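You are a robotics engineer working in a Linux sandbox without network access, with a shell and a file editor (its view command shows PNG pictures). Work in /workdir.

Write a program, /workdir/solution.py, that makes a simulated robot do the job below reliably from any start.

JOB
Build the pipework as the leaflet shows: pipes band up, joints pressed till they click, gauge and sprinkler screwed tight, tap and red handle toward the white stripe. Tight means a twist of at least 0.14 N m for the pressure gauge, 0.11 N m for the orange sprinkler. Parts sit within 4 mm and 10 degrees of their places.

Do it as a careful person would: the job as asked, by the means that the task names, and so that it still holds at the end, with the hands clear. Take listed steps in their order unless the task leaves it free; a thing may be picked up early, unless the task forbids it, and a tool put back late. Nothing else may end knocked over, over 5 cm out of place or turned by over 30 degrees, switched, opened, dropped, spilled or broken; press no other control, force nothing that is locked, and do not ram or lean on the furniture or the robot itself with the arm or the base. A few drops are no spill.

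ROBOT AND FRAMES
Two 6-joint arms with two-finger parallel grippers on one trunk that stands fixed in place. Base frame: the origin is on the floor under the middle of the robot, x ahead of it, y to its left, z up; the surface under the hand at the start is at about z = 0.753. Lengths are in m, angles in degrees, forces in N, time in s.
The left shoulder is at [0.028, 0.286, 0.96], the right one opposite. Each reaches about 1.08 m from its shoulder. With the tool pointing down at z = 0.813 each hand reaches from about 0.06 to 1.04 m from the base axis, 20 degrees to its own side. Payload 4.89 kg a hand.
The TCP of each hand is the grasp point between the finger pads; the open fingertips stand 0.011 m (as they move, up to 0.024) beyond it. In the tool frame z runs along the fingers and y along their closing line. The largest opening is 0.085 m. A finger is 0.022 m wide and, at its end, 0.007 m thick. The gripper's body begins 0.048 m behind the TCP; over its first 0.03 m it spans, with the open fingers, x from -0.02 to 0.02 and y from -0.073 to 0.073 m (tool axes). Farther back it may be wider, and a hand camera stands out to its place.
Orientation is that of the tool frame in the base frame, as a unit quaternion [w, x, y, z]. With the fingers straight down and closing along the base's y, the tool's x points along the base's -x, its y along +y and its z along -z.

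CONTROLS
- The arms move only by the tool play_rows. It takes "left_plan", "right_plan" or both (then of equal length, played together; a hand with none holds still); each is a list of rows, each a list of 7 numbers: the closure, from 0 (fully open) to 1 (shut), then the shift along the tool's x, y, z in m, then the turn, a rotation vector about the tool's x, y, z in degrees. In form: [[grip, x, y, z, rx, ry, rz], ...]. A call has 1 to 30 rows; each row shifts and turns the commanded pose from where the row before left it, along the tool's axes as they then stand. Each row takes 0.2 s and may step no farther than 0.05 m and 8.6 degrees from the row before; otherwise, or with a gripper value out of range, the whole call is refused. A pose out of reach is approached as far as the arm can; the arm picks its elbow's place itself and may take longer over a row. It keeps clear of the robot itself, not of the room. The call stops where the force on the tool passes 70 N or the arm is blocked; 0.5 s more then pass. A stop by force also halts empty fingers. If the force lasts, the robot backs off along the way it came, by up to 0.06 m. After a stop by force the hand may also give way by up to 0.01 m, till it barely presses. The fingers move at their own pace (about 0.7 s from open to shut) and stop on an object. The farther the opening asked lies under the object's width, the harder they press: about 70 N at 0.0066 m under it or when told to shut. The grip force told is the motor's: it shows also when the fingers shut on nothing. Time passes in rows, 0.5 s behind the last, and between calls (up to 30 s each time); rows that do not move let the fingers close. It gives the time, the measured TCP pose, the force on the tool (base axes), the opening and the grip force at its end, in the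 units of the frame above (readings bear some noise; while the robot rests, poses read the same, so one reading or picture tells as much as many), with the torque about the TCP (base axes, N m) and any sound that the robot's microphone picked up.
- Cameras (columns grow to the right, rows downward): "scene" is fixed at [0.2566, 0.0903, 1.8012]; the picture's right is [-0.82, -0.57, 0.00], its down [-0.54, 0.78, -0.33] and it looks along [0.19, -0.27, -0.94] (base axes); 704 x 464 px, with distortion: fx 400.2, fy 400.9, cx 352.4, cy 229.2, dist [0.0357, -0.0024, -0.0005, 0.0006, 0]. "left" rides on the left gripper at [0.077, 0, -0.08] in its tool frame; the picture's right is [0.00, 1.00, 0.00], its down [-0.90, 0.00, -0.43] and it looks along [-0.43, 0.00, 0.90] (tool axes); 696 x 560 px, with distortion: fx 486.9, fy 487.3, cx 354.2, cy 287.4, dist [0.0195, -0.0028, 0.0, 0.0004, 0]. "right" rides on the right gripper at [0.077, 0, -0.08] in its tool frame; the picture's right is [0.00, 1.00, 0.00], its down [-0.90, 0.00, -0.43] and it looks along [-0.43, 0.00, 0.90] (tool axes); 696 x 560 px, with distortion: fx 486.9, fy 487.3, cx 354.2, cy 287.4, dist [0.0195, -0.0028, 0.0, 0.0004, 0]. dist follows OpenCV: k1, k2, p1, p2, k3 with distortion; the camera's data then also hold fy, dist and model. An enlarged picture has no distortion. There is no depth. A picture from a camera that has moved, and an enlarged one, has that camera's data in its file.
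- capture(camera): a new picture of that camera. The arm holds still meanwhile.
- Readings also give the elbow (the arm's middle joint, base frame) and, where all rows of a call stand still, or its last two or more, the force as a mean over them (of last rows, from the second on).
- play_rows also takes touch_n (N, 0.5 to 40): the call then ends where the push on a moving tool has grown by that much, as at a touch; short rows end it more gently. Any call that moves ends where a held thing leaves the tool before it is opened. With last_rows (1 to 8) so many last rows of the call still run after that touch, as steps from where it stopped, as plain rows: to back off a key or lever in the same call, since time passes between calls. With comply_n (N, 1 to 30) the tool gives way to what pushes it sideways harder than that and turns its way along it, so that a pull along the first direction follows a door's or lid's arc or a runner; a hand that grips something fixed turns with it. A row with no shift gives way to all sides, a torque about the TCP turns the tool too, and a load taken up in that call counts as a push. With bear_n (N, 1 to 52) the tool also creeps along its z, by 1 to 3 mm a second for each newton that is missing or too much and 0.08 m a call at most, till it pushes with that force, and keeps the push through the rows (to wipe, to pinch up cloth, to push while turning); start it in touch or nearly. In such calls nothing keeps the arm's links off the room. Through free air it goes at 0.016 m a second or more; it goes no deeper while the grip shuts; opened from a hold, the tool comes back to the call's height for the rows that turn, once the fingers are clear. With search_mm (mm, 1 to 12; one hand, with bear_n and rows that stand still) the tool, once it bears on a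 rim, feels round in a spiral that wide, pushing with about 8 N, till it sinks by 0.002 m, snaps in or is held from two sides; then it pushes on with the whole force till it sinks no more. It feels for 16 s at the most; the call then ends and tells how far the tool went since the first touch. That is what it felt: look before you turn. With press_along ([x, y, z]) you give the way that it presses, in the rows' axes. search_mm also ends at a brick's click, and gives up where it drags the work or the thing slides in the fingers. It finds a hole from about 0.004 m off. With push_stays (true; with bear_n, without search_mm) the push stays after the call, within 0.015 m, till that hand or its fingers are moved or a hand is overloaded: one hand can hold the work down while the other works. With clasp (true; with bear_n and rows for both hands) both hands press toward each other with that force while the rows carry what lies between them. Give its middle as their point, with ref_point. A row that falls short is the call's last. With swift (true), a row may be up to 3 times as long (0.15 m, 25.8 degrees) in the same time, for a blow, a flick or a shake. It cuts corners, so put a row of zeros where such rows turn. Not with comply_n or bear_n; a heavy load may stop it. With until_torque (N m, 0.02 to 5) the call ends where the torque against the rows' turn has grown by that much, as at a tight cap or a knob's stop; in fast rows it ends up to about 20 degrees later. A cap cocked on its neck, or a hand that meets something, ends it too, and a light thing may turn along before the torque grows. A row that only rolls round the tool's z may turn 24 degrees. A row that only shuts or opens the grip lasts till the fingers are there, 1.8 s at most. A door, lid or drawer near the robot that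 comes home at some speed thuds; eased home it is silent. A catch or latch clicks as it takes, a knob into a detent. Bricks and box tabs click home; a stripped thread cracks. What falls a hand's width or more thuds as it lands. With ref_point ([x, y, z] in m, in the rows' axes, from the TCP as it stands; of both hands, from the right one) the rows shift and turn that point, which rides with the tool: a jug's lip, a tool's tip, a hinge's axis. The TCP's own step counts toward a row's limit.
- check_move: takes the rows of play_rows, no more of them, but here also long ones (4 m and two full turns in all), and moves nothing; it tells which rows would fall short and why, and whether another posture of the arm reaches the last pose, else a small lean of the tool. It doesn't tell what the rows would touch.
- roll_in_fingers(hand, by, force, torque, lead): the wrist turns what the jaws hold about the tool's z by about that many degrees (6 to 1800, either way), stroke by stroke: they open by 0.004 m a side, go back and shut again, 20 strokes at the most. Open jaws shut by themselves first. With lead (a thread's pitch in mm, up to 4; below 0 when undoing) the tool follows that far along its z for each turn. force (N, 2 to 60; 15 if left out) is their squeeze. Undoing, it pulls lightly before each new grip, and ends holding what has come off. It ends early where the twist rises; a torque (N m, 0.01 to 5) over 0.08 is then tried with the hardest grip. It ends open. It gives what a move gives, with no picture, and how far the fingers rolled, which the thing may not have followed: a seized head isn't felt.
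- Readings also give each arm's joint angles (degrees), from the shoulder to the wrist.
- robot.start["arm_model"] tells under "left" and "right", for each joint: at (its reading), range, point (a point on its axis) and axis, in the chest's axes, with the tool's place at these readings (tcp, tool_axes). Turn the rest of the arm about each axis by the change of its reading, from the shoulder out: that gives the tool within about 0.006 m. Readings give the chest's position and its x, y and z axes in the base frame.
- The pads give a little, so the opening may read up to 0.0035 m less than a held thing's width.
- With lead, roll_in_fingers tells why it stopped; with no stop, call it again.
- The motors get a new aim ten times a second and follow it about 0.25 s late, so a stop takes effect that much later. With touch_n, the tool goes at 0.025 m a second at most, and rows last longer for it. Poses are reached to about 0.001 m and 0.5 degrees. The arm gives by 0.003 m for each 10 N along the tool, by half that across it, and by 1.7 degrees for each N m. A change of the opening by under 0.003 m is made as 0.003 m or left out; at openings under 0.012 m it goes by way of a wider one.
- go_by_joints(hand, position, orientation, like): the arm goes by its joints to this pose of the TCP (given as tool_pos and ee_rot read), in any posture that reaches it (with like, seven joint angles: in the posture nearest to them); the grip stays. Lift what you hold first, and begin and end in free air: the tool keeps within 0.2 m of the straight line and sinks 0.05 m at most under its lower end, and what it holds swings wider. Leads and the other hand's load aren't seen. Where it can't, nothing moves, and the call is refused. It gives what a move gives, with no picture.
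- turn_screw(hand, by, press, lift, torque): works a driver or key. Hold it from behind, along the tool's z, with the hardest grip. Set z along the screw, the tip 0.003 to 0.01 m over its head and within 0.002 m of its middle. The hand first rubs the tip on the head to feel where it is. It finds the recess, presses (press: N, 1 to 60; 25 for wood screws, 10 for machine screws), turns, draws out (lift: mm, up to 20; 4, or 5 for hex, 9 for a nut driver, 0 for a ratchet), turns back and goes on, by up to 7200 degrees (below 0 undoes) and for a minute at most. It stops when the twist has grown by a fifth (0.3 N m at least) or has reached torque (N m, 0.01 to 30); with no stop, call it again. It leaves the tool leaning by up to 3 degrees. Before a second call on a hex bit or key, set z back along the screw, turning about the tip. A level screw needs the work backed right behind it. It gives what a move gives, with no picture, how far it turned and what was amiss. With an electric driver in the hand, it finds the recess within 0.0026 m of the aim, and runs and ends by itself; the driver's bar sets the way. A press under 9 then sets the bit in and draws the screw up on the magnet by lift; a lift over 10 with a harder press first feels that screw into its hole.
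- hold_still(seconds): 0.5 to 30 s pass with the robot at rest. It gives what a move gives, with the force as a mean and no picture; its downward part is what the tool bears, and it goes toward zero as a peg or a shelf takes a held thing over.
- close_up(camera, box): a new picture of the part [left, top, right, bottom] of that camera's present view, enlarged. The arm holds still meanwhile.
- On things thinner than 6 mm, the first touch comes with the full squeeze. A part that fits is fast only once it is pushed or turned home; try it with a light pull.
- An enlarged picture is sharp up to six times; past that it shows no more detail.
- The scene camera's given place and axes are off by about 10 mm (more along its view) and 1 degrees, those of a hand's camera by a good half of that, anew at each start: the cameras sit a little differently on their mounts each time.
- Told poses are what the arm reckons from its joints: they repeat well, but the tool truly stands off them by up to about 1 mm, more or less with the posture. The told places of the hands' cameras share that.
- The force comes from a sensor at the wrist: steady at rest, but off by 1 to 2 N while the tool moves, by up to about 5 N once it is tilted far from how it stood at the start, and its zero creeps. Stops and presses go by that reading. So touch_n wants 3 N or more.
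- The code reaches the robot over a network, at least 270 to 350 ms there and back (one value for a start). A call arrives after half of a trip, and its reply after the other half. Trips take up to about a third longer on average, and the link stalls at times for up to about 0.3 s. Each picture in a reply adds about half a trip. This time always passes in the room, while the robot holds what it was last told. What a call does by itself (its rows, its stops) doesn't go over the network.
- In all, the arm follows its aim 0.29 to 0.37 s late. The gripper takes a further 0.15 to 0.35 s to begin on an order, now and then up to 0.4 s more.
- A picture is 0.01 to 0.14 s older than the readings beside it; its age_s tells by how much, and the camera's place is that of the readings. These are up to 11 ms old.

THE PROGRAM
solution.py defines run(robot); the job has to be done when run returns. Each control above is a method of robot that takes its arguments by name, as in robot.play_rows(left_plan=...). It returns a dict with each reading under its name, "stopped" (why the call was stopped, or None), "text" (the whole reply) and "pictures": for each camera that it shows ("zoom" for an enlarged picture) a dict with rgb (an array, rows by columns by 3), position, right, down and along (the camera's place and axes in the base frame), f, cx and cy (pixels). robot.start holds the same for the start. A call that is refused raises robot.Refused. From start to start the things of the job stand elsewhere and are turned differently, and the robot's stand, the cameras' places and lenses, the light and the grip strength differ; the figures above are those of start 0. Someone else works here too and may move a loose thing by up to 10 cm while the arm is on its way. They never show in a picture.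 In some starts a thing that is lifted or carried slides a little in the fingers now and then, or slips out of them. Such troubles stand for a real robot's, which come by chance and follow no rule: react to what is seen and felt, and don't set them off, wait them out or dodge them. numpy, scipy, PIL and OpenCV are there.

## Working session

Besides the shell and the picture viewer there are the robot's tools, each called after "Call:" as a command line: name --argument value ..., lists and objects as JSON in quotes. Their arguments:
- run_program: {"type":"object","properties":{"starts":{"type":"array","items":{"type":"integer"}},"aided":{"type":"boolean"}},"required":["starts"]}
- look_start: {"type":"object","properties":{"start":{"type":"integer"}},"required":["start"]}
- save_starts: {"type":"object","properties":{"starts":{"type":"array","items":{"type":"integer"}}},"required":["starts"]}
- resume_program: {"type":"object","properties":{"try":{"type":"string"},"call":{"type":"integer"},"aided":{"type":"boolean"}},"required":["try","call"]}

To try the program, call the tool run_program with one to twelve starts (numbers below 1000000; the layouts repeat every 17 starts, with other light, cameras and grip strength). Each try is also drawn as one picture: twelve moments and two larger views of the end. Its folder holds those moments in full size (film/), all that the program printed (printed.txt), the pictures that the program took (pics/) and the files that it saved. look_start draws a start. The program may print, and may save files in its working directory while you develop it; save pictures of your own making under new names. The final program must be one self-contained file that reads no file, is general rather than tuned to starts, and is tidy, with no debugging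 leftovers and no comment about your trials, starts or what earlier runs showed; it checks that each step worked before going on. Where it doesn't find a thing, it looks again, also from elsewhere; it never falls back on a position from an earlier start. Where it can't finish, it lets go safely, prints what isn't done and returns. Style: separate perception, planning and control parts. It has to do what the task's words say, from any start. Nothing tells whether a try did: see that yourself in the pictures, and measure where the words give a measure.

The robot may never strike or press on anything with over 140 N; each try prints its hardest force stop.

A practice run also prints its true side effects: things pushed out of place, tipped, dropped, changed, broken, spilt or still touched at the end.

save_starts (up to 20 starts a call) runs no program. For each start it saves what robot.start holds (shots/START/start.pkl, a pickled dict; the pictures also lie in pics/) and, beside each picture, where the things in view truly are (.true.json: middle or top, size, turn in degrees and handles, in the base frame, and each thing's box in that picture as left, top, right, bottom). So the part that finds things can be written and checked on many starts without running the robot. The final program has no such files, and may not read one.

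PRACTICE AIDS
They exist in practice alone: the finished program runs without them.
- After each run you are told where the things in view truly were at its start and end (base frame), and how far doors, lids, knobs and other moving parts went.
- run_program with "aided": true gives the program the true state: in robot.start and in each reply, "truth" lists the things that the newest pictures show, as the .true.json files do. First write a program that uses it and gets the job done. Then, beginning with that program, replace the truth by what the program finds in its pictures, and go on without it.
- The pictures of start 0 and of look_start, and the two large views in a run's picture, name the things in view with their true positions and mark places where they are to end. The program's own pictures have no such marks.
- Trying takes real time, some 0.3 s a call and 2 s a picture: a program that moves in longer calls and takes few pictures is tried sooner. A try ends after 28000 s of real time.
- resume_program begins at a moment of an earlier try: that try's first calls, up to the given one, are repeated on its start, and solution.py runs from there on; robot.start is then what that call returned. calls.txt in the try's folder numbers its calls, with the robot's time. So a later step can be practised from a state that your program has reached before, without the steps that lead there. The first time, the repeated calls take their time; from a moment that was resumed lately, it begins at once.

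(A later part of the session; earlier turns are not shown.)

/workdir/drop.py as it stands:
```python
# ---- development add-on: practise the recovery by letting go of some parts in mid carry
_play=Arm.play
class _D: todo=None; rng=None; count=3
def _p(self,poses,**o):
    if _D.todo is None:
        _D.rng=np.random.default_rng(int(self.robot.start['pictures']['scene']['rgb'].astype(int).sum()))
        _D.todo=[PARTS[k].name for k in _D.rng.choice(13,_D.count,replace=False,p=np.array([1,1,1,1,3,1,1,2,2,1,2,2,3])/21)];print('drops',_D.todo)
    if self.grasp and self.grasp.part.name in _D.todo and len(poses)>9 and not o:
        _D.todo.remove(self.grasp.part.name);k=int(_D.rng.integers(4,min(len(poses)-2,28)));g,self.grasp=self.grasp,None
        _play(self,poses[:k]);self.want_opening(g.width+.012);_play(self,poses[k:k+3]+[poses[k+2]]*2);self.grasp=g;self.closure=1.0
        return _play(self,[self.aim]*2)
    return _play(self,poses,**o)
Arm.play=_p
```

Call:
run_program --starts '[232,233,234,235,236,238,239,240,241,242,243,244]' --aided true

```text
start 232: the program ran to its end; ended at 1555 s after 572 calls; force stops 0; side effects: pv black on the floor; picture: runs/024_start232/film.png
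truly, at the start (base frame, m): pipe header middle [0.625, 0.101, 0.785], turned 153.0 degrees; red-banded pipe middle [0.511, 0.309, 0.804], turned -71.0 degrees; white stop valve middle [0.716, -0.114, 0.797], turned -78.0 degrees; yellow-banded pipe middle [0.465, 0.441, 0.794], turned -71.0 degrees; elbow tap middle [0.714, -0.252, 0.818], turned -78.0 degrees; blue-banded pipe middle [0.605, 0.342, 0.799], turned -71.0 degrees; threaded socket middle [0.525, -0.22, 0.769], turned 118.0 degrees; pressure gauge middle [0.647, -0.128, 0.785], turned -78.0 degrees; green-banded pipe middle [0.559, 0.474, 0.819], turned -71.0 degrees; white reducer middle [0.588, -0.211, 0.778], turned -144.0 degrees; thin riser pipe middle [0.582, 0.408, 0.802], turned -71.0 degrees; orange sprinkler middle [0.531, -0.298, 0.768], turned -83.0 degrees; black-banded pipe middle [0.488, 0.375, 0.812], turned -71.0 degrees; pipe end cap middle [0.573, -0.144, 0.777], turned -78.0 degrees; pipe board middle [0.535, 0.391, 0.767], turned -71.0 degrees; fittings board middle [0.666, -0.196, 0.778], turned -78.0 degrees
truly, at the end (base frame, m): pipe header middle [0.625, 0.101, 0.785], turned 153.0 degrees; red-banded pipe middle [0.725, 0.049, 0.838], turned -87.0 degrees; white stop valve middle [0.716, -0.114, 0.797], turned -78.0 degrees; yellow-banded pipe middle [0.465, 0.441, 0.794], turned -71.0 degrees; elbow tap middle [0.714, -0.252, 0.818], turned -78.0 degrees; blue-banded pipe middle [0.659, 0.084, 0.833], turned -102.0 degrees; threaded socket middle [0.525, -0.22, 0.769], turned 118.0 degrees; pressure gauge middle [0.647, -0.128, 0.785], turned -78.0 degrees; green-banded pipe middle [0.592, 0.118, 0.853], turned -102.0 degrees; white reducer middle [0.588, -0.211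, 0.778], turned -144.0 degrees; thin riser pipe middle [0.582, 0.408, 0.802], turned -71.0 degrees; orange sprinkler middle [0.531, -0.298, 0.768], turned -83.0 degrees; black-banded pipe middle [0.239, 0.259, 0.014], turned -42.0 degrees; pipe end cap middle [0.573, -0.144, 0.777], turned -78.0 degrees
sh: there is no way to take the black pipe.
Trying afresh: there is no way to take the black pipe.
Trying afresh: there is no way to take the black pipe.
Trying afresh: there is no way to take the black pipe.
Trying afresh: there is no way to take the black pipe.
Trying afresh: there is no way to take the black pipe.
Trying afresh: there is no way to take the black pipe.
Trying afresh: there is no way to take the black pipe.
Trying afresh: there is no way to take the black pipe.
Trying afresh: there is no way to take the black pipe.
Trying afresh: there is no way to take the black pipe.
Trying afresh: there is no way to take the black pipe.
Trying afresh: there is no way to take the black pipe.
Trying afresh: there is no way to take the black pipe.
Trying afresh: there is no way to take the black pipe.
Trying afresh: there is no way to take the black pipe.
Trying afresh: there is no way to take the black pipe.
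Trying afresh: there is no way to take the black pipe.
Trying afresh: there is no way to take the black pipe.
Trying afresh: there is no way to take the black pipe.
Trying afresh: there is no way to take the black pipe.
Trying afresh: there is no way to take the black pipe.
Trying afresh: there is no way to take the black pipe.
Trying afresh: there is no way to take the black pipe.
Trying afresh: there is no way to take the black pipe.
Trying afresh: there is no way to take the black pipe.
Trying afresh: there is no way to take the black pipe.
Trying afresh: there is no way to take the black pipe.
Trying afresh: there is no way to take the black pipe.
Trying afresh: there is no way to take the black pipe.
Trying afresh: there is no way to take the black pipe.
Trying afresh: there is no way to take the black pipe.
Trying afresh: there is no way to take the black pipe.
Trying afresh: there is no way to take the black pipe.
Trying afresh: there is no way to take the black pipe.
Trying afresh: there is no way to take the black pipe.
Trying afresh: there is no way to take the black pipe.
Trying afresh: there is no way to take the black pipe.
Trying afresh: there is no way to take the black pipe.
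Trying afresh: there is no way to take the black pipe.
Trying afresh: there is no way to take the black pipe.
Trying afresh: there is no way to take the black pipe.
Trying afresh: there is no way to take the black pipe.
Stopping: the black pipe could not be built in.
Not built in: black pipe, valve, socket, reducer, cap, gauge, yellow pipe, riser, sprinkler, tap.

start 233: the program ran to its end; ended at 1294 s after 487 calls; force stops 0; side effects: none; picture: runs/024_start233/film.png
truly, at the start (base frame, m): pipe header middle [0.629, 0.03, 0.783], turned 14.0 degrees; red-banded pipe middle [0.49, 0.2, 0.803], turned -75.0 degrees; white stop valve middle [0.723, -0.174, 0.796], turned -80.0 degrees; yellow-banded pipe middle [0.453, 0.335, 0.793], turned -75.0 degrees; elbow tap middle [0.716, -0.312, 0.817], turned -81.0 degrees; blue-banded pipe middle [0.587, 0.227, 0.798], turned -75.0 degrees; threaded socket middle [0.737, -0.257, 0.778], turned -61.0 degrees; pressure gauge middle [0.653, -0.185, 0.783], turned -80.0 degrees; green-banded pipe middle [0.55, 0.362, 0.818], turned -75.0 degrees; white reducer middle [0.591, -0.335, 0.776], turned 170.0 degrees; thin riser pipe middle [0.568, 0.294, 0.8], turned -75.0 degrees; orange sprinkler middle [0.534, -0.264, 0.77], turned 119.0 degrees; black-banded pipe middle [0.472, 0.268, 0.81], turned -75.0 degrees; pipe end cap middle [0.579, -0.198, 0.776], turned -80.0 degrees; pipe board middle [0.52, 0.281, 0.765], turned -75.0 degrees; pipework leaflet middle [0.941, 0.168, 0.884], turned -92.0 degrees
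truly, at the end (base frame, m): pipe header middle [0.63, 0.03, 0.783], turned 14.0 degrees; red-banded pipe middle [0.521, 0.002, 0.837], turned -90.0 degrees; white stop valve middle [0.523, -0.007, 0.89], turned 14.0 degrees; elbow tap middle [0.533, -0.044, 0.98], turned 14.0 degrees; blue-banded pipe middle [0.593, 0.021, 0.832], turned -91.0 degrees; threaded socket middle [0.593, 0.021, 0.868], turned -76.0 degrees; pressure gauge middle [0.593, 0.021, 0.895], turned -71.0 degrees; green-banded pipe middle [0.666, 0.039, 0.852], turned -106.0 degrees; white reducer middle [0.666, 0.039, 0.911], turned 74.0 degrees; thin riser pipe middle [0.666, 0.039, 0.953], turned -91.0 degrees; orange sprinkler middle [0.666, 0.039, 0.997], turned 156.0 degrees; black-banded pipe middle [0.739, 0.058, 0.844], turned -91.0 degrees; pipe end cap middle [0.739, 0.058, 0.887], turned -61.0 degrees
drops ['tap', 'valve', 'red pipe']
Trying afresh: the valve slipped out of the fingers.
Trying afresh: the tap slipped out of the fingers.
The pipework is built.

start 234: the program ran to its end; ended at 1909 s after 763 calls; force stops 0; side effects: none; picture: runs/024_start234/film.png
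truly, at the start (base frame, m): pipe header middle [0.648, 0.175, 0.786], turned -6.0 degrees; red-banded pipe middle [0.556, 0.335, 0.805], turned -84.0 degrees; white stop valve middle [0.762, -0.044, 0.798], turned -80.0 degrees; yellow-banded pipe middle [0.54, 0.474, 0.795], turned -84.0 degrees; elbow tap middle [0.756, -0.182, 0.819], turned -80.0 degrees; blue-banded pipe middle [0.655, 0.346, 0.8], turned -84.0 degrees; threaded socket middle [0.621, -0.114, 0.781], turned -87.0 degrees; pressure gauge middle [0.693, -0.056, 0.786], turned -80.0 degrees; green-banded pipe middle [0.64, 0.485, 0.82], turned -84.0 degrees; white reducer middle [0.63, -0.198, 0.779], turned -50.0 degrees; thin riser pipe middle [0.647, 0.416, 0.803], turned -84.0 degrees; orange sprinkler middle [0.697, -0.13, 0.783], turned 156.0 degrees; black-banded pipe middle [0.548, 0.405, 0.813], turned -84.0 degrees; pipe end cap middle [0.619, -0.068, 0.778], turned -80.0 degrees; pipe board middle [0.598, 0.41, 0.768], turned -84.0 degrees; fittings board middle [0.71, -0.124, 0.779], turned -80.0 degrees
truly, at the end (base frame, m): pipe header middle [0.647, 0.175, 0.786], turned -6.0 degrees; red-banded pipe middle [0.536, 0.187, 0.84], turned -93.0 degrees; white stop valve middle [0.534, 0.178, 0.893], turned -7.0 degrees; yellow-banded pipe middle [0.535, 0.187, 0.936], turned -110.0 degrees; elbow tap middle [0.756, -0.182, 0.819], turned -80.0 degrees; blue-banded pipe middle [0.61, 0.179, 0.835], turned -95.0 degrees; threaded socket middle [0.61, 0.179, 0.871], turned 54.0 degrees; pressure gauge middle [0.61, 0.179, 0.897], turned -58.0 degrees; green-banded pipe middle [0.685, 0.171, 0.855], turned -112.0 degrees; white reducer middle [0.685, 0.171, 0.914], turned 84.0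 degrees; thin riser pipe middle [0.685, 0.171, 0.955], turned -110.0 degrees; orange sprinkler middle [0.989, -0.076, 0.769], turned -78.0 degrees; black-banded pipe middle [0.759, 0.163, 0.847], turned -112.0 degrees; pipe end cap middle [0.759, 0.163, 0.89], turned -61.0 degrees
drops ['sprinkler', 'valve', 'blue pipe']
Trying afresh: the valve slipped out of the fingers.
Trying afresh: the valve slipped out of the fingers.
Trying afresh: the fingers did not close on the valve as planned.
Trying afresh: the sprinkler slipped out of the fingers.
Trying afresh: there is no way to take the sprinkler.
Trying afresh: there is no way to take the sprinkler.
Trying afresh: there is no way to take the sprinkler.
Trying afresh: there is no way to take the sprinkler.
Trying afresh: there is no way to take the sprinkler.
Trying afresh: there is no way to take the sprinkler.
Trying afresh: there is no way to take the sprinkler.
Trying afresh: there is no way to take the sprinkler.
Trying afresh: there is no way to take the sprinkler.
Trying afresh: there is no way to take the sprinkler.
Trying afresh: there is no way to take the sprinkler.
Trying afresh: there is no way to take the sprinkler.
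Trying afresh: there is no way to take the sprinkler.
Trying afresh: there is no way to take the sprinkler.
Trying afresh: there is no way to take the sprinkler.
Trying afresh: there is no way to take the sprinkler.
Trying afresh: there is no way to take the sprinkler.
Stopping: the sprinkler could not be built in.
Not built in: sprinkler, tap.

start 235: the program ran to its end; ended at 2303 s after 828 calls; force stops 0; side effects: none; picture: runs/024_start235/film.png
truly, at the start (base frame, m): pipe header middle [0.664, 0.04, 0.789], turned 14.0 degrees; red-banded pipe middle [0.59, 0.26, 0.808], turned -74.0 degrees; white stop valve middle [0.693, -0.114, 0.801], turned -82.0 degrees; yellow-banded pipe middle [0.552, 0.394, 0.798], turned -74.0 degrees; elbow tap middle [0.683, -0.252, 0.822], turned -82.0 degrees; blue-banded pipe middle [0.686, 0.286, 0.803], turned -74.0 degrees; threaded socket middle [0.591, -0.3, 0.783], turned -37.0 degrees; pressure gauge middle [0.624, -0.124, 0.788], turned -82.0 degrees; green-banded pipe middle [0.649, 0.421, 0.823], turned -74.0 degrees; white reducer middle [0.656, -0.178, 0.782], turned 172.0 degrees; thin riser pipe middle [0.667, 0.354, 0.806], turned -74.0 degrees; orange sprinkler middle [0.473, -0.263, 0.772], turned 76.0 degrees; black-banded pipe middle [0.571, 0.327, 0.816], turned -74.0 degrees; pipe end cap middle [0.549, -0.134, 0.781], turned -82.0 degrees; pipe board middle [0.619, 0.34, 0.771], turned -74.0 degrees; fittings board middle [0.638, -0.192, 0.782], turned -82.0 degrees
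truly, at the end (base frame, m): pipe header middle [0.664, 0.04, 0.789], turned 14.0 degrees; red-banded pipe middle [0.554, 0.013, 0.842], turned -111.0 degrees; white stop valve middle [0.557, 0.004, 0.895], turned 13.0 degrees; yellow-banded pipe middle [0.554, 0.013, 0.938], turned -122.0 degrees; elbow tap middle [0.566, -0.034, 0.985], turned 14.0 degrees; blue-banded pipe middle [0.627, 0.031, 0.837], turned -91.0 degrees; threaded socket middle [0.627, 0.031, 0.873], turned -134.0 degrees; pressure gauge middle [0.627, 0.031, 0.9], turned -61.0 degrees; green-banded pipe middle [0.7, 0.049, 0.857], turned -110.0 degrees; white reducer middle [0.7, 0.049, 0.916], turned 29.0 degrees; thin riser pipe middle [0.7, 0.049, 0.958], turned -106.0 degrees; orange sprinkler middle [0.7, 0.049, 1.003], turned 13.0 degrees; black-banded pipe middle [0.773, 0.066, 0.85], turned -62.0 degrees; pipe end cap middle [0.773, 0.066, 0.892], turned -77.0 degrees
drops ['black pipe', 'gauge', 'tap']
Trying afresh: the red pipe slipped out of the fingers.
Trying afresh: the black pipe slipped out of the fingers.
Trying afresh: the socket slipped out of the fingers.
Trying afresh: the gauge slipped out of the fingers.
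Trying afresh: the sprinkler slipped out of the fingers.
Trying afresh: the sprinkler slipped out of the fingers.
Trying afresh: the tap slipped out of the fingers.
Trying afresh: the tap slipped out of the fingers.
Trying afresh: the tap slipped out of the fingers.
The pipework is built.

start 236: the program ran to its end; ended at 1770 s after 697 calls; force stops 0; side effects: none; picture: runs/024_start236/film.png
truly, at the start (base frame, m): pipe header middle [0.607, 0.129, 0.786], turned 172.0 degrees; red-banded pipe middle [0.53, 0.357, 0.806], turned -57.0 degrees; white stop valve middle [0.728, -0.058, 0.799], turned -76.0 degrees; yellow-banded pipe middle [0.454, 0.474, 0.796], turned -57.0 degrees; elbow tap middle [0.732, -0.196, 0.819], turned -76.0 degrees; blue-banded pipe middle [0.614, 0.412, 0.801], turned -57.0 degrees; threaded socket middle [0.759, -0.111, 0.781], turned 103.0 degrees; pressure gauge middle [0.659, -0.075, 0.786], turned -76.0 degrees; green-banded pipe middle [0.538, 0.529, 0.821], turned -57.0 degrees; white reducer middle [0.716, -0.118, 0.779], turned -79.0 degrees; thin riser pipe middle [0.576, 0.47, 0.803], turned -57.0 degrees; orange sprinkler middle [0.504, -0.153, 0.77], turned -11.0 degrees; black-banded pipe middle [0.492, 0.416, 0.813], turned -57.0 degrees; pipe end cap middle [0.587, -0.093, 0.779], turned -76.0 degrees; pipe board middle [0.534, 0.443, 0.768], turned -57.0 degrees; fittings board middle [0.681, -0.141, 0.78], turned -76.0 degrees
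truly, at the end (base frame, m): pipe header middle [0.607, 0.13, 0.786], turned 172.0 degrees; red-banded pipe middle [0.718, 0.113, 0.84], turned -83.0 degrees; white stop valve middle [0.72, 0.123, 0.893], turned 172.0 degrees; yellow-banded pipe middle [0.454, 0.474, 0.796], turned -57.0 degrees; elbow tap middle [0.732, -0.196, 0.819], turned -76.0 degrees; blue-banded pipe middle [0.644, 0.124, 0.835], turned -83.0 degrees; threaded socket middle [0.759, -0.162, 0.781], turned -58.0 degrees; pressure gauge middle [0.659, -0.075, 0.786], turned -76.0 degrees; green-banded pipe middle [0.57, 0.135, 0.855], turned -99.0 degrees; white reducer middle [0.57, 0.135, 0.914], turned 82.0 degrees; thin riser pipe middle [0.576, 0.47, 0.803], turned -57.0 degrees; orange sprinkler middle [0.504, -0.153, 0.77], turned -11.0 degrees; black-banded pipe middle [0.496, 0.146, 0.847], turned -96.0 degrees; pipe end cap middle [0.496, 0.146, 0.89], turned -53.0 degrees
 afresh: there is no way to take the socket.
Trying afresh: there is no way to take the socket.
Trying afresh: there is no way to take the socket.
Trying afresh: there is no way to take the socket.
Trying afresh: there is no way to take the socket.
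Trying afresh: there is no way to take the socket.
Trying afresh: there is no way to take the socket.
Trying afresh: there is no way to take the socket.
Trying afresh: there is no way to take the socket.
Trying afresh: there is no way to take the socket.
Trying afresh: there is no way to take the socket.
Trying afresh: there is no way to take the socket.
Trying afresh: there is no way to take the socket.
Trying afresh: there is no way to take the socket.
Trying afresh: there is no way to take the socket.
Trying afresh: there is no way to take the socket.
Trying afresh: there is no way to take the socket.
Trying afresh: there is no way to take the socket.
Trying afresh: there is no way to take the socket.
Trying afresh: there is no way to take the socket.
Trying afresh: there is no way to take the socket.
Trying afresh: there is no way to take the socket.
Trying afresh: there is no way to take the socket.
Trying afresh: there is no way to take the socket.
Trying afresh: there is no way to take the socket.
Trying afresh: there is no way to take the socket.
Trying afresh: there is no way to take the socket.
Trying afresh: there is no way to take the socket.
Trying afresh: there is no way to take the socket.
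Trying afresh: there is no way to take the socket.
Trying afresh: there is no way to take the socket.
Trying afresh: there is no way to take the socket.
Trying afresh: there is no way to take the socket.
Trying afresh: there is no way to take the socket.
Trying afresh: there is no way to take the socket.
Trying afresh: there is no way to take the socket.
Trying afresh: there is no way to take the socket.
Trying afresh: there is no way to take the socket.
Trying afresh: there is no way to take the socket.
Trying afresh: there is no way to take the socket.
Trying afresh: there is no way to take the socket.
Trying afresh: there is no way to take the socket.
Trying afresh: there is no way to take the socket.
Trying afresh: there is no way to take the socket.
Trying afresh: there is no way to take the socket.
Trying afresh: there is no way to take the socket.
Trying afresh: there is no way to take the socket.
Stopping: the socket could not be built in.
Not built in: socket, gauge, yellow pipe, riser, sprinkler, tap.

start 238: the program ran to its end; ended at 1279 s after 558 calls; force stops 0; side effects: none; picture: runs/024_start238/film.png
truly, at the start (base frame, m): pipe header middle [0.599, -0.173, 0.784], turned -141.0 degrees; red-banded pipe middle [0.549, 0.084, 0.804], turned -84.0 degrees; white stop valve middle [0.646, -0.379, 0.797], turned -91.0 degrees; yellow-banded pipe middle [0.535, 0.223, 0.794], turned -84.0 degrees; elbow tap middle [0.613, -0.513, 0.817], turned -92.0 degrees; blue-banded pipe middle [0.648, 0.094, 0.799], turned -84.0 degrees; threaded socket middle [0.446, -0.379, 0.773], turned 97.0 degrees; pressure gauge middle [0.576, -0.377, 0.784], turned -91.0 degrees; green-banded pipe middle [0.634, 0.233, 0.819], turned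 -84.0 degrees; white reducer middle [0.421, -0.414, 0.767], turned 96.0 degrees; thin riser pipe middle [0.641, 0.164, 0.801], turned -84.0 degrees; orange sprinkler middle [0.506, -0.54, 0.782], turned 158.0 degrees; black-banded pipe middle [0.542, 0.153, 0.811], turned -84.0 degrees; pipe end cap middle [0.501, -0.375, 0.777], turned -91.0 degrees; fittings board middle [0.579, -0.447, 0.778], turned -91.0 degrees; pipe board middle [0.592, 0.159, 0.766], turned -84.0 degrees
truly, at the end (base frame, m): pipe header middle [0.599, -0.173, 0.784], turned -141.0 degrees; red-banded pipe middle [0.686, -0.103, 0.838], turned -96.0 degrees; white stop valve middle [0.68, -0.095, 0.891], turned -142.0 degrees; yellow-banded pipe middle [0.535, 0.223, 0.794], turned -84.0 degrees; elbow tap middle [0.613, -0.513, 0.817], turned -92.0 degrees; blue-banded pipe middle [0.628, -0.15, 0.833], turned -96.0 degrees; threaded socket middle [0.628, -0.15, 0.869], turned -12.0 degrees; pressure gauge middle [0.819, -0.327, 0.775], turned -172.0 degrees; green-banded pipe middle [0.57, -0.197, 0.853], turned -126.0 degrees; white reducer middle [0.57, -0.197, 0.912], turned 80.0 degrees; thin riser pipe middle [0.641, 0.164, 0.801], turned -84.0 degrees; orange sprinkler middle [0.506, -0.54, 0.782], turned 158.0 degrees; black-banded pipe middle [0.511, -0.244, 0.845], turned -111.0 degrees; pipe end cap middle [0.511, -0.244, 0.888], turned -85.0 degrees
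drops ['gauge', 'tap', 'riser']
Trying afresh: the gauge slipped out of the fingers.
Trying afresh: there is no way to take the gauge.
Trying afresh: there is no way to take the gauge.
Trying afresh: there is no way to take the gauge.
Trying afresh: there is no way to take the gauge.
Trying afresh: there is no way to take the gauge.
Trying afresh: there is no way to take the gauge.
Trying afresh: there is no way to take the gauge.
Trying afresh: there is no way to take the gauge.
Trying afresh: there is no way to take the gauge.
Trying afresh: there is no way to take the gauge.
Trying afresh: there is no way to take the gauge.
Trying afresh: there is no way to take the gauge.
Trying afresh: there is no way to take the gauge.
Trying afresh: there is no way to take the gauge.
Trying afresh: there is no way to take the gauge.
Trying afresh: there is no way to take the gauge.
Trying afresh: there is no way to take the gauge.
Trying afresh: there is no way to take the gauge.
Trying afresh: there is no way to take the gauge.
Trying afresh: there is no way to take the gauge.
Trying afresh: there is no way to take the gauge.
Trying afresh: there is no way to take the gauge.
Trying afresh: there is no way to take the gauge.
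Trying afresh: there is no way to take the gauge.
Trying afresh: there is no way to take the gauge.
Stopping: the gauge could not be built in.
Not built in: gauge, yellow pipe, riser, sprinkler, tap.

start 239: the program ran to its end; ended at 1636 s after 604 calls; force stops 0; side effects: pv black on the floor; picture: runs/024_start239/film.png
truly, at the start (base frame, m): pipe header middle [0.665, 0.102, 0.778], turned -87.0 degrees; red-banded pipe middle [0.491, 0.332, 0.798], turned -91.0 degrees; white stop valve middle [0.792, -0.094, 0.791], turned -75.0 degrees; yellow-banded pipe middle [0.493, 0.472, 0.788], turned -91.0 degrees; elbow tap middle [0.798, -0.232, 0.811], turned -75.0 degrees; blue-banded pipe middle [0.591, 0.33, 0.793], turned -91.0 degrees; threaded socket middle [0.763, -0.185, 0.773], turned 180.0 degrees; pressure gauge middle [0.724, -0.112, 0.778], turned -75.0 degrees; green-banded pipe middle [0.593, 0.47, 0.813], turned -91.0 degrees; white reducer middle [0.716, -0.277, 0.771], turned 25.0 degrees; thin riser pipe middle [0.592, 0.4, 0.795], turned -91.0 degrees; orange sprinkler middle [0.595, -0.285, 0.761], turned -80.0 degrees; black-banded pipe middle [0.492, 0.402, 0.805], turned -91.0 degrees; pipe end cap middle [0.652, -0.131, 0.771], turned -75.0 degrees; pipe board middle [0.542, 0.401, 0.76], turned -91.0 degrees; fittings board middle [0.747, -0.179, 0.772], turned -75.0 degrees
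truly, at the end (base frame, m): pipe header middle [0.665, 0.102, 0.778], turned -87.0 degrees; red-banded pipe middle [0.659, 0.214, 0.832], turned -102.0 degrees; white stop valve middle [0.792, -0.094, 0.791], turned -75.0 degrees; yellow-banded pipe middle [0.493, 0.472, 0.788], turned -91.0 degrees; elbow tap middle [0.798, -0.232, 0.811], turned -75.0 degrees; blue-banded pipe middle [0.663, 0.139, 0.827], turned -119.0 degrees; threaded socket middle [0.763, -0.185, 0.773], turned 180.0 degrees; pressure gauge middle [0.724, -0.112, 0.778], turned -75.0 degrees; green-banded pipe middle [0.666, 0.064, 0.847], turned -132.0 degrees; white reducer middle [0.716, -0.277, 0.771], turned 25.0 degrees; thin riser pipe middle [0.592, 0.4, 0.795], turned -91.0 degrees; orange sprinkler middle [0.595, -0.285, 0.761], turned -80.0 degrees; pipe end cap middle [0.652, -0.131, 0.771], turned -75.0 degrees
sh: there is no way to take the black pipe.
Trying afresh: there is no way to take the black pipe.
Trying afresh: there is no way to take the black pipe.
Trying afresh: there is no way to take the black pipe.
Trying afresh: there is no way to take the black pipe.
Trying afresh: there is no way to take the black pipe.
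Trying afresh: there is no way to take the black pipe.
Trying afresh: there is no way to take the black pipe.
Trying afresh: there is no way to take the black pipe.
Trying afresh: there is no way to take the black pipe.
Trying afresh: there is no way to take the black pipe.
Trying afresh: there is no way to take the black pipe.
Trying afresh: there is no way to take the black pipe.
Trying afresh: there is no way to take the black pipe.
Trying afresh: there is no way to take the black pipe.
Trying afresh: there is no way to take the black pipe.
Trying afresh: there is no way to take the black pipe.
Trying afresh: there is no way to take the black pipe.
Trying afresh: there is no way to take the black pipe.
Trying afresh: there is no way to take the black pipe.
Trying afresh: there is no way to take the black pipe.
Trying afresh: there is no way to take the black pipe.
Trying afresh: there is no way to take the black pipe.
Trying afresh: there is no way to take the black pipe.
Trying afresh: there is no way to take the black pipe.
Trying afresh: there is no way to take the black pipe.
Trying afresh: there is no way to take the black pipe.
Trying afresh: there is no way to take the black pipe.
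Trying afresh: there is no way to take the black pipe.
Trying afresh: there is no way to take the black pipe.
Trying afresh: there is no way to take the black pipe.
Trying afresh: there is no way to take the black pipe.
Trying afresh: there is no way to take the black pipe.
Trying afresh: there is no way to take the black pipe.
Trying afresh: there is no way to take the black pipe.
Trying afresh: there is no way to take the black pipe.
Trying afresh: there is no way to take the black pipe.
Trying afresh: there is no way to take the black pipe.
Trying afresh: there is no way to take the black pipe.
Trying afresh: there is no way to take the black pipe.
Trying afresh: there is no way to take the black pipe.
Trying afresh: there is no way to take the black pipe.
Trying afresh: there is no way to take the black pipe.
Stopping: the black pipe could not be built in.
Not built in: black pipe, valve, socket, reducer, cap, gauge, yellow pipe, riser, sprinkler, tap.

start 240: the program ran to its end; ended at 2418 s after 883 calls; force stops 0; side effects: none; picture: runs/024_start240/film.png
truly, at the start (base frame, m): pipe header middle [0.482, 0.054, 0.787], turned 78.0 degrees; red-banded pipe middle [0.455, 0.28, 0.807], turned -65.0 degrees; white stop valve middle [0.611, -0.171, 0.8], turned -82.0 degrees; yellow-banded pipe middle [0.394, 0.407, 0.797], turned -65.0 degrees; elbow tap middle [0.6, -0.308, 0.821], turned -82.0 degrees; blue-banded pipe middle [0.545, 0.323, 0.802], turned -65.0 degrees; threaded socket middle [0.63, -0.239, 0.786], turned -82.0 degrees; pressure gauge middle [0.541, -0.18, 0.787], turned -82.0 degrees; green-banded pipe middle [0.485, 0.45, 0.822], turned -65.0 degrees; white reducer middle [0.496, -0.244, 0.78], turned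 165.0 degrees; thin riser pipe middle [0.515, 0.386, 0.804], turned -65.0 degrees; orange sprinkler middle [0.501, -0.349, 0.785], turned 157.0 degrees; black-banded pipe middle [0.424, 0.343, 0.814], turned -65.0 degrees; pipe end cap middle [0.467, -0.19, 0.78], turned -82.0 degrees; pipe board middle [0.47, 0.365, 0.769], turned -65.0 degrees; fittings board middle [0.555, -0.249, 0.781], turned -82.0 degrees
truly, at the end (base frame, m): pipe header middle [0.482, 0.054, 0.787], turned 78.0 degrees; red-banded pipe middle [0.458, -0.056, 0.841], turned -102.0 degrees; white stop valve middle [0.568, -0.125, 0.776], turned -24.0 degrees; yellow-banded pipe middle [0.394, 0.407, 0.797], turned -65.0 degrees; elbow tap middle [0.6, -0.308, 0.821], turned -82.0 degrees; blue-banded pipe middle [0.474, 0.018, 0.836], turned 58.0 degrees; threaded socket middle [0.544, -0.265, 0.786], turned -81.0 degrees; pressure gauge middle [0.541, -0.18, 0.787], turned -82.0 degrees; green-banded pipe middle [0.49, 0.091, 0.856], turned -102.0 degrees; white reducer middle [0.371, 0.241, 0.77], turned 24.0 degrees; thin riser pipe middle [0.515, 0.386, 0.804], turned -65.0 degrees; orange sprinkler middle [0.501, -0.349, 0.785], turned 157.0 degrees; black-banded pipe middle [0.506, 0.164, 0.848], turned -87.0 degrees; pipe end cap middle [0.506, 0.164, 0.891], turned -57.0 degrees
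 right hand fell short.
Trying afresh: the right hand fell short.
Trying afresh: the right hand fell short.
Trying afresh: the right hand fell short.
Trying afresh: the right hand fell short.
Trying afresh: the right hand fell short.
Trying afresh: the right hand fell short.
Trying afresh: the right hand fell short.
Trying afresh: the right hand fell short.
Trying afresh: the right hand fell short.
Trying afresh: the right hand fell short.
Trying afresh: the right hand fell short.
Trying afresh: the right hand fell short.
Trying afresh: the right hand fell short.
Trying afresh: the right hand fell short.
Trying afresh: the right hand fell short.
Trying afresh: the right hand fell short.
Trying afresh: the right hand fell short.
Trying afresh: the right hand fell short.
Trying afresh: the right hand fell short.
Trying afresh: the right hand fell short.
Trying afresh: the right hand fell short.
Trying afresh: the right hand fell short.
Trying afresh: the right hand fell short.
Trying afresh: the right hand fell short.
Trying afresh: the right hand fell short.
Trying afresh: the right hand fell short.
Trying afresh: the right hand fell short.
Trying afresh: the right hand fell short.
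Trying afresh: the right hand fell short.
Trying afresh: the right hand fell short.
Trying afresh: the right hand fell short.
Trying afresh: the right hand fell short.
Trying afresh: the right hand fell short.
Trying afresh: the right hand fell short.
Trying afresh: the right hand fell short.
Trying afresh: the right hand fell short.
Trying afresh: the right hand fell short.
Trying afresh: the right hand fell short.
Trying afresh: the right hand fell short.
Trying afresh: the right hand fell short.
Trying afresh: the right hand fell short.
Trying afresh: the right hand fell short.
Trying afresh: the right hand fell short.
Trying afresh: the right hand fell short.
Trying afresh: the right hand fell short.
Trying afresh: the right hand fell short.
Trying afresh: the right hand fell short.
Trying afresh: the right hand fell short.
Trying afresh: the right hand fell short.
Trying afresh: the right hand fell short.
Trying afresh: the right hand fell short.
Trying afresh: the right hand fell short.
Trying afresh: the right hand fell short.
Trying afresh: the right hand fell short.
Trying afresh: the right hand fell short.
Trying afresh: the right hand fell short.
Stopping: the valve could not be built in.
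Not built in: valve, socket, reducer, gauge, yellow pipe, riser, sprinkler, tap.

start 241: the simulator could not run this start; take another

start 242: the program ran to its end; ended at 1537 s after 568 calls; force stops 0; side effects: none; picture: runs/024_start242/film.png
truly, at the start (base frame, m): pipe header middle [0.621, -0.084, 0.786], turned 50.0 degrees; red-banded pipe middle [0.57, 0.151, 0.805], turned -90.0 degrees; white stop valve middle [0.708, -0.322, 0.798], turned -95.0 degrees; yellow-banded pipe middle [0.57, 0.291, 0.795], turned -90.0 degrees; elbow tap middle [0.667, -0.454, 0.819], turned -95.0 degrees; blue-banded pipe middle [0.67, 0.151, 0.8], turned -90.0 degrees; threaded socket middle [0.54, -0.47, 0.781], turned -151.0 degrees; pressure gauge middle [0.638, -0.316, 0.786], turned -95.0 degrees; green-banded pipe middle [0.67, 0.291, 0.82], turned -90.0 degrees; white reducer middle [0.487, -0.4, 0.768], turned 3.0 degrees; thin riser pipe middle [0.67, 0.221, 0.803], turned -90.0 degrees; orange sprinkler middle [0.503, -0.33, 0.772], turned -108.0 degrees; black-banded pipe middle [0.57, 0.221, 0.813], turned -90.0 degrees; pipe end cap middle [0.563, -0.31, 0.778], turned -95.0 degrees; fittings board middle [0.637, -0.386, 0.779], turned -95.0 degrees; pipe board middle [0.62, 0.221, 0.768], turned -90.0 degrees
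truly, at the end (base frame, m): pipe header middle [0.62, -0.083, 0.786], turned 50.0 degrees; red-banded pipe middle [0.548, -0.169, 0.839], turned -115.0 degrees; white stop valve middle [0.556, -0.176, 0.893], turned 52.0 degrees; yellow-banded pipe middle [0.548, -0.17, 0.936], turned -106.0 degrees; elbow tap middle [0.586, -0.202, 0.982], turned 50.0 degrees; blue-banded pipe middle [0.596, -0.112, 0.834], turned -115.0 degrees; threaded socket middle [0.596, -0.112, 0.871], turned 5.0 degrees; pressure gauge middle [0.596, -0.112, 0.897], turned -64.0 degrees; green-banded pipe middle [0.644, -0.054, 0.854], turned -115.0 degrees; white reducer middle [0.644, -0.054, 0.914], turned 25.0 degrees; thin riser pipe middle [0.644, -0.054, 0.955], turned -114.0 degrees; orange sprinkler middle [0.644, -0.054, 1.0], turned -78.0 degrees; black-banded pipe middle [0.692, 0.003, 0.847], turned 30.0 degrees; pipe end cap middle [0.692, 0.003, 0.89], turned -69.0 degrees
drops ['black pipe', 'valve', 'riser']
Trying afresh: the black pipe slipped out of the fingers.
Trying afresh: the valve slipped out of the fingers.
Trying afresh: the fingers did not close on the valve as planned.
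Trying afresh: the riser slipped out of the fingers.
The pipework is built.

start 243: the program ran to its end; ended at 1688 s after 646 calls; force stops 0; side effects: none; picture: runs/024_start243/film.png
truly, at the start (base frame, m): pipe header middle [0.598, 0.061, 0.79], turned 95.0 degrees; red-banded pipe middle [0.618, 0.3, 0.809], turned -71.0 degrees; white stop valve middle [0.759, -0.157, 0.802], turned -89.0 degrees; yellow-banded pipe middle [0.573, 0.432, 0.799], turned -71.0 degrees; elbow tap middle [0.732, -0.293, 0.823], turned -89.0 degrees; blue-banded pipe middle [0.713, 0.332, 0.804], turned -71.0 degrees; threaded socket middle [0.779, -0.235, 0.784], turned 79.0 degrees; pressure gauge middle [0.689, -0.159, 0.789], turned -89.0 degrees; green-banded pipe middle [0.668, 0.464, 0.824], turned -71.0 degrees; white reducer middle [0.588, -0.225, 0.783], turned -176.0 degrees; thin riser pipe middle [0.691, 0.398, 0.807], turned -71.0 degrees; orange sprinkler middle [0.635, -0.268, 0.787], turned -76.0 degrees; black-banded pipe middle [0.596, 0.366, 0.817], turned -71.0 degrees; pipe end cap middle [0.614, -0.16, 0.782], turned -89.0 degrees; pipe board middle [0.643, 0.382, 0.772], turned -71.0 degrees; fittings board middle [0.695, -0.228, 0.783], turned -89.0 degrees
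truly, at the end (base frame, m): pipe header middle [0.598, 0.061, 0.79], turned 95.0 degrees; red-banded pipe middle [0.608, -0.051, 0.843], turned -100.0 degrees; white stop valve middle [0.618, -0.05, 0.896], turned 95.0 degrees; yellow-banded pipe middle [0.61, -0.051, 0.939], turned -115.0 degrees; elbow tap middle [0.659, -0.047, 0.985], turned 95.0 degrees; pressure gauge middle [0.601, 0.024, 0.901], turned 41.0 degrees; green-banded pipe middle [0.594, 0.098, 0.858], turned -100.0 degrees; white reducer middle [0.594, 0.098, 0.917], turned 84.0 degrees; thin riser pipe middle [0.594, 0.098, 0.959], turned -110.0 degrees; orange sprinkler middle [0.594, 0.098, 1.004], turned -51.0 degrees; black-banded pipe middle [0.588, 0.173, 0.851], turned -85.0 degrees; pipe end cap middle [0.588, 0.173, 0.893], turned 125.0 degrees
drops ['gauge', 'cap', 'riser']
Trying afresh: the cap slipped out of the fingers.
Trying afresh: the gauge slipped out of the fingers.
Trying afresh: the gauge has shifted in the fingers.
Trying afresh: the riser slipped out of the fingers.
Trying afresh: the riser has shifted in the fingers.
Trying afresh: the riser slipped out of the fingers.
The pipework is built.

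start 244: the program ran to its end; ended at 732 s after 232 calls; force stops 0; side effects: none; picture: runs/024_start244/film.png
truly, at the start (base frame, m): pipe header middle [0.699, -0.097, 0.786], turned -33.0 degrees; red-banded pipe middle [0.609, 0.164, 0.805], turned -83.0 degrees; white stop valve middle [0.767, -0.318, 0.798], turned -87.0 degrees; yellow-banded pipe middle [0.593, 0.303, 0.795], turned -83.0 degrees; elbow tap middle [0.744, -0.454, 0.819], turned -87.0 degrees; blue-banded pipe middle [0.709, 0.175, 0.8], turned -83.0 degrees; threaded socket middle [0.78, -0.387, 0.784], turned -87.0 degrees; pressure gauge middle [0.696, -0.321, 0.786], turned -87.0 degrees; green-banded pipe middle [0.693, 0.315, 0.82], turned -83.0 degrees; white reducer middle [0.645, -0.496, 0.779], turned 127.0 degrees; thin riser pipe middle [0.701, 0.245, 0.803], turned -83.0 degrees; orange sprinkler middle [0.569, -0.433, 0.772], turned -171.0 degrees; black-banded pipe middle [0.601, 0.234, 0.813], turned -83.0 degrees; pipe end cap middle [0.622, -0.325, 0.778], turned -87.0 degrees; pipe board middle [0.651, 0.239, 0.768], turned -83.0 degrees; fittings board middle [0.705, -0.391, 0.779], turned -87.0 degrees
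truly, at the end (base frame, m): pipe header middle [0.699, -0.097, 0.786], turned -34.0 degrees; red-banded pipe middle [0.605, -0.035, 0.84], turned -94.0 degrees; white stop valve middle [0.17, -0.093, 0.077], turned -78.0 degrees; yellow-banded pipe middle [0.593, 0.303, 0.795], turned -83.0 degrees; elbow tap middle [0.744, -0.454, 0.819], turned -87.0 degrees; blue-banded pipe middle [0.667, -0.077, 0.835], turned -109.0 degrees; threaded socket middle [0.78, -0.387, 0.784], turned -87.0 degrees; pressure gauge middle [0.696, -0.321, 0.786], turned -87.0 degrees; green-banded pipe middle [0.73, -0.118, 0.855], turned -114.0 degrees; white reducer middle [0.645, -0.496, 0.779], turned 127.0 degrees; thin riser pipe middle [0.701, 0.245, 0.803], turned -83.0 degrees; orange sprinkler middle [0.569, -0.433, 0.772], turned -171.0 degrees; black-banded pipe middle [0.792, -0.159, 0.847], turned 26.0 degrees; pipe end cap middle [0.622, -0.325, 0.778], turned -87.0 degrees
drops ['valve', 'riser', 'green pipe']
Trying afresh: the green pipe slipped out of the fingers.
Trying afresh: the valve slipped out of the fingers.
Stopping: the valve is nowhere to be seen.
Not built in: valve, socket, reducer, cap, gauge, yellow pipe, riser, sprinkler, tap.
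```

```bash
cd /workdir; cat lg; grep -n 'fell short' runs/024_start240/log.txt | head -2; grep -n 'SETBACK' runs/024_start236/log.txt | head -8 | cut -c1-120; grep 'SETBACK' runs/024_start240/log.txt | head -8 | cut -c1-120
```

```text
#!/bin/bash
# lg RUN from to [q]
f=$(ls -d /workdir/runs/$1* | tail -1)/log.txt
awk -v a=$2 -v b=$3 '$1>=a && $1<=b' $f | if [ "$4" = q ]; then grep -v '    \. '; else cat; fi | sed -E "s/ +/ /g; s/stopped in row ([0-9]+) .[a-z]+ hand.:/STOP\1/; s/the force on the tool changed.*tool got/touch/; s/-0([] ])/0\1/g; s/-?0\.00?([] ])/0\1/g; s/'//g; s/t: [0-9.]+ \|.*(chest|$)//" | cut -c1-${W:-170}
297:232   566 recover SETBACK the right hand fell short
307:242   593 recover SETBACK the right hand fell short
126:102   234 recover SETBACK the black pipe slipped out of the fingers
178:145   324 recover SETBACK the valve slipped out of the fingers
363:292   670 recover SETBACK there is no way to take the socket
388:312   718 recover SETBACK there is no way to take the socket
399:319   739 recover SETBACK there is no way to take the socket
410:326   759 recover SETBACK there is no way to take the socket
421:333   776 recover SETBACK there is no way to take the socket
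432:340   797 recover SETBACK there is no way to take the socket
 64   154 recover SETBACK the blue pipe slipped out of the fingers
174   418 recover SETBACK the valve slipped out of the fingers
190   464 recover SETBACK the socket is not where it was
232   566 recover SETBACK the right hand fell short
242   593 recover SETBACK the right hand fell short
251   618 recover SETBACK the right hand fell short
261   641 recover SETBACK the right hand fell short
270   668 recover SETBACK the right hand fell short
```

```bash
cd /workdir && W=150 ./lg 024_start240 174 228 q | grep -v 'confirm.*\(True\|None\)'; W=400 ./lg 024_start240 229 234; W=150 ./lg 024_start240 235 243 q | grep -v 'confirm.*\(True\|None\)'; echo; W=150 ./lg 024_start236 145 320 q | grep -i 'socket'
```

```text
174 418 recover SETBACK the valve slipped out of the fingers
175 420 take_stock [534 -109 1001]
182 437 find_in_holders valve False 0.04 
182 437 find_loose valve True 0.42 [569.0 -124.2 775.5] t76 err[1.0 0.8 -0.5] T76
182 437 examine socket
188 460 find_loose socket True 0.46 [630 -238.0 784.3] t1 err[0 1.0 -1.7] T0
188 460 pick socket right merit 6.9 slant 0 w 30.3 open 44
190 464 confirm socket False 0.02 [630 -238.0 784.3] t1 err[88.0 26.0 -1.7] T0
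190 464 recover SETBACK the socket is not where it was
191 466 take_stock [630 -238 868]
198 479 confirm socket False 0.02 [630 -238.0 784.3] t1 err[88.0 26.0 -1.7] T0
198 479 find_in_holders socket False 0 
198 479 find_loose socket True 0.36 [586.1 -127.8 776.7] t111 err[44.1 136.2 -9.3] T0
198 479 pick cap right merit 7.0 slant 0 w 28.9 open 43
204 493 put_on cap home tcp z 905.8
206 498 in hand cap 0.85 mid[0 1.1 0.7] foot[-0.5 1.1 0.7] rot[0 -2.3 0] [508.1 166.1 930.5] t2 err[0.1 1.1 -0.5] T0
206 498 sight_base [-0.1 0.4 0 0 0 0]
215 514 build cap misfit [0.5 0.3 0.1]
215 514 examine reducer
222 534 find_loose reducer True 0.58 [496.8 -243.6 778.3] t96 err[0.8 0.4 -1.7] T97
222 534 pick reducer right merit 5.8 slant 66 w 28.9 open 43
229 554 . r 4 [497.5 -242.5 823.0] j6 128 w28.9 F [0 1 0] T [-0.08 0.33 -0.16] 
229 554 set_down reducer [389.6 141.9 755.5] t0
230 561 . r 30 [412.4 38.6 935.5] j6 9 w28.9 F [1 2 -1] T [-0.16 0.32 -0.46] 
231 565 . r 19 [378.5 151.5 935.4] j6 -38 w28.9 F [1 4 -2] T [-0.29 0.15 -0.64] OUT OF REACH 
232 566 . r 5 [378.7 151.5 935.2] j6 -38 w28.9 F [1 4 -1] T [-0.28 0.14 -0.63] OUT OF REACH 
232 566 recover SETBACK the right hand fell short
233 568 . r 4 [378.7 151.2 964.9] j6 -38 w28.9 F [1 4 -2] T [-0.34 0.11 -0.64] 
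233 568 take_stock [379 151 965]
234 572 . r 16 [434.6 150.9 1047.1] j6 -133 w28.9 F [-2 0 -1] T [0.03 -0.05 0.01] 
239 584 set_down reducer [385.4 171.6 755.5] t0
242 593 recover SETBACK the right hand fell short
243 595 take_stock [373 190 894]

177 400 confirm socket False 0.09 [759.2 -111.0 780.3] t90 err[1.2 51.0 -0.7] T90
177 400 find_in_holders socket False 0 
177 400 find_loose socket True 0.46 [758.3 -162.3 781.0] t90 err[0.3 -0.3 0] T90
243 562 confirm socket True 0.45 [758.9 -161.9 781.1] t90 err[-0.1 0.1 0.1] T90
262 604 confirm socket True 0.43 [759.3 -161.8 780.9] t89 err[0.3 0.2 -0.1] T90
292 670 recover SETBACK there is no way to take the socket
300 686 search socket
306 703 find_in_holders socket False 0 
306 703 find_loose socket True 0.38 [758.8 -161.7 780.9] t90 err[-0.2 0.3 -0.1] T90
306 703 examine socket
312 718 confirm socket True 0.45 [758.8 -161.8 781.5] t89 err[-0.2 0.2 0.5] T90
312 718 find_loose socket True 0.45 [758.8 -161.9 781.6] t89 err[-0.2 0.1 0.6] T90
312 718 recover SETBACK there is no way to take the socket
319 739 find_in_holders socket False 0 
319 739 find_loose socket True 0.36 [758.9 -161.7 781.1] t91 err[-0.1 0.3 0.1] T90
319 739 recover SETBACK there is no way to take the socket
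```

```bash
cd /workdir && for r in 235 232 239 244 234 243 242; do echo == $r; f=runs/024_start$r/log.txt; awk '/ pick /{p=$0} /    \. /{q2=q;q=$0} /SETBACK.*(slipped|did not close|shifted)/{print p; print q; print $0}' $f | sed -E 's/ +/ /g; s/T \[[^]]*\]//; s/recover SETBACK//; s/stopped in row/STOP/; s/\((left|right) hand\): the held thing left the tool.*//' | cut -c1-100 | paste - - - | cut -c1-230; done
```

```text
== 235
 39 105 pick red pipe left merit 7.0 slant 0 w 21.5 open 36	 46 119 . l 11 [586.5 239.7 914.6] j6 78 w0.0 F [-0 1 0]  STOP 4 	 46 119  the red pipe slipped out of the fingers
104 246 pick black pipe left merit 7.0 slant 0 w 21.6 open 36	113 265 . l 2 [743.1 102.7 929.1] j6 92 w0.0 F [0 -0 -0]  	113 265  the black pipe slipped out of the fingers
277 630 pick socket right merit 6.6 slant 61 w 30.2 open 44	284 650 . r 30 [568.7 -249.8 845.0] j6 -92 w0.0 F [1 -0 0]  STOP 26 	284 650  the socket slipped out of the fingers
404 933 pick gauge right merit 7.0 slant 0 w 45.0 open 59	414 958 . r 2 [628.1 32.1 954.5] j6 -0 w0.0 F [1 -0 -0]  	414 958  the gauge slipped out of the fingers
513 1269 pick sprinkler right merit 6.2 slant 62 w 29.2 open 43	520 1290 . r 30 [527.1 -268.5 822.6] j6 -81 w0.0 F [-1 0 0]  STOP 20 	520 1290  the sprinkler slipped out of the fingers
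553 1371 pick sprinkler right merit 6.1 slant 62 w 29.1 open 43	560 1391 . r 27 [560.8 -188.6 823.8] j6 -67 w0.0 F [0 -1 -0]  STOP 15 	560 1391  the sprinkler slipped out of the fingers
686 1907 pick tap right merit 6.0 slant 0 w 29.1 open 43	696 1934 . r 2 [599.3 -52.4 1020.4] j6 -56 w0.0 F [0 -1 0]  	696 1934  the tap slipped out of the fingers
736 2050 pick tap right merit 3.4 slant 108 w 49.6 open 64	743 2075 . r 13 [631.9 -174.2 876.3] j6 -108 w27.3 F [0 0 -0]  STOP 10 	743 2075  the tap slipped out of the fingers
757 2117 pick tap right merit -2.8 slant 94 w 49.5 open 64	764 2134 . r 13 [627.2 -180.9 834.9] j6 -42 w38.4 F [0 0 -0]  STOP 13 	764 2134  the tap slipped out of the fingers
== 232
105 228 pick black pipe left merit 7.0 slant 0 w 21.6 open 36	114 247 . l 2 [524.8 151.4 927.8] j6 78 w0.0 F [-0 1 0]  thud, thud 	114 247  the black pipe slipped out of the fingers
== 239
 55 132 pick blue pipe left merit 7.0 slant 0 w 21.5 open 36	 64 150 . l 2 [654.9 160.3 956.0] j6 60 w0.0 F [-1 0 0]  	 64 150  the blue pipe slipped out of the fingers
 89 205 pick black pipe left merit 7.0 slant 0 w 21.6 open 36	 98 224 . l 2 [523.2 331.4 1011.1] j6 -107 w0.0 F [0 -0 -0]  thud 	 98 224  the black pipe slipped out of the fingers
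== 244
 71 154 pick green pipe left merit 7.0 slant 0 w 21.6 open 36	 80 174 . l 2 [728.9 -97.0 965.1] j6 116 w0.0 F [0 0 -0]  	 80 174  the green pipe slipped out of the fingers
147 330 pick valve right merit 6.6 slant 0 w 28.9 open 43	156 349 . r 2 [605.6 -35.3 968.7] j6 -33 w0.0 F [0 -0 -0]  	156 349  the valve slipped out of the fingers
== 234
114 251 pick valve right merit 7.0 slant 0 w 28.9 open 43	126 278 . r 2 [640.6 84.0 968.8] j6 -19 w0.0 F [-0 -1 0]  	126 278  the valve slipped out of the fingers
345 848 pick valve left merit 3.8 slant 55 w 53.6 open 68	351 866 . l 4 [737.5 53.6 805.9] j6 62 w31.2 F [-0 0 -1]  STOP 3 	351 866  the valve slipped out of the fingers
365 907 pick valve left merit 3.6 slant 60 w 53.4 open 67	371 923 . l 2 [732.6 60.2 794.4] j6 61 w67.1 F [0 1 -1]  	371 923  the fingers did not close on the valve as planned
505 1288 pick sprinkler left merit 4.6 slant 0 w 29.1 open 43	514 1310 . l 2 [689.5 20.5 1043.7] j6 -27 w0.0 F [0 -1 0]  	514 1310  the sprinkler slipped out of the fingers
== 243
144 310 pick cap right merit 6.6 slant 0 w 28.9 open 43	154 333 . r 2 [588.4 173.8 974.6] j6 -71 w0.0 F [0 0 -1]  	154 333  the cap slipped out of the fingers
349 823 pick gauge right merit 7.0 slant 0 w 45.0 open 59	359 846 . r 2 [644.5 -66.6 987.3] j6 -6 w0.0 F [1 0 -1]  	359 846  the gauge slipped out of the fingers
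373 885 pick gauge left merit 0.2 slant 142 w 46.4 open 60	382 920 . l 5 [617.5 -173.8 822.5] j6 96 w45.4 F [-4 -1 -2]  	383 920  the gauge has shifted in the fingers
486 1251 pick riser left merit 7.0 slant 0 w 15.5 open 30	496 1274 . l 2 [595.2 97.8 1030.9] j6 10 w0.0 F [0 1 -0]  	496 1274  the riser slipped out of the fingers
510 1312 pick riser left merit 6.6 slant 61 w 15.5 open 30	517 1330 . l 25 [758.5 188.4 838.8] j6 131 w16.0 F [-1 -0 -1]  	518 1330  the riser has shifted in the fingers
550 1402 pick riser left merit 7.0 slant 0 w 15.5 open 30	557 1416 . l 12 [728.7 208.8 1003.1] j6 136 w0.0 F [-0 -0 -1]  STOP 5 	557 1416  the riser slipped out of the fingers
== 242
 87 199 pick black pipe left merit 7.0 slant 0 w 21.6 open 36	 97 222 . l 2 [693.8 1.0 929.2] j6 104 w0.0 F [1 1 -0]  	 97 222  the black pipe slipped out of the fingers
140 314 pick valve right merit 7.0 slant 0 w 28.9 open 43	151 344 . r 2 [548.8 -170.6 968.9] j6 -127 w0.0 F [0 -1 0]  	151 344  the valve slipped out of the fingers
196 490 pick valve right merit 3.6 slant 91 w 44.6 open 59	203 511 . r 2 [813.7 -114.3 797.3] j6 13 w58.8 F [0 -1 -0]  	203 511  the fingers did not close on the valve as planned
471 1231 pick riser left merit 7.0 slant 0 w 15.5 open 30	480 1251 . l 2 [664.5 168.5 1025.6] j6 6 w0.0 F [0 1 -0]  	480 1251  the riser slipped out of the fingers
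```

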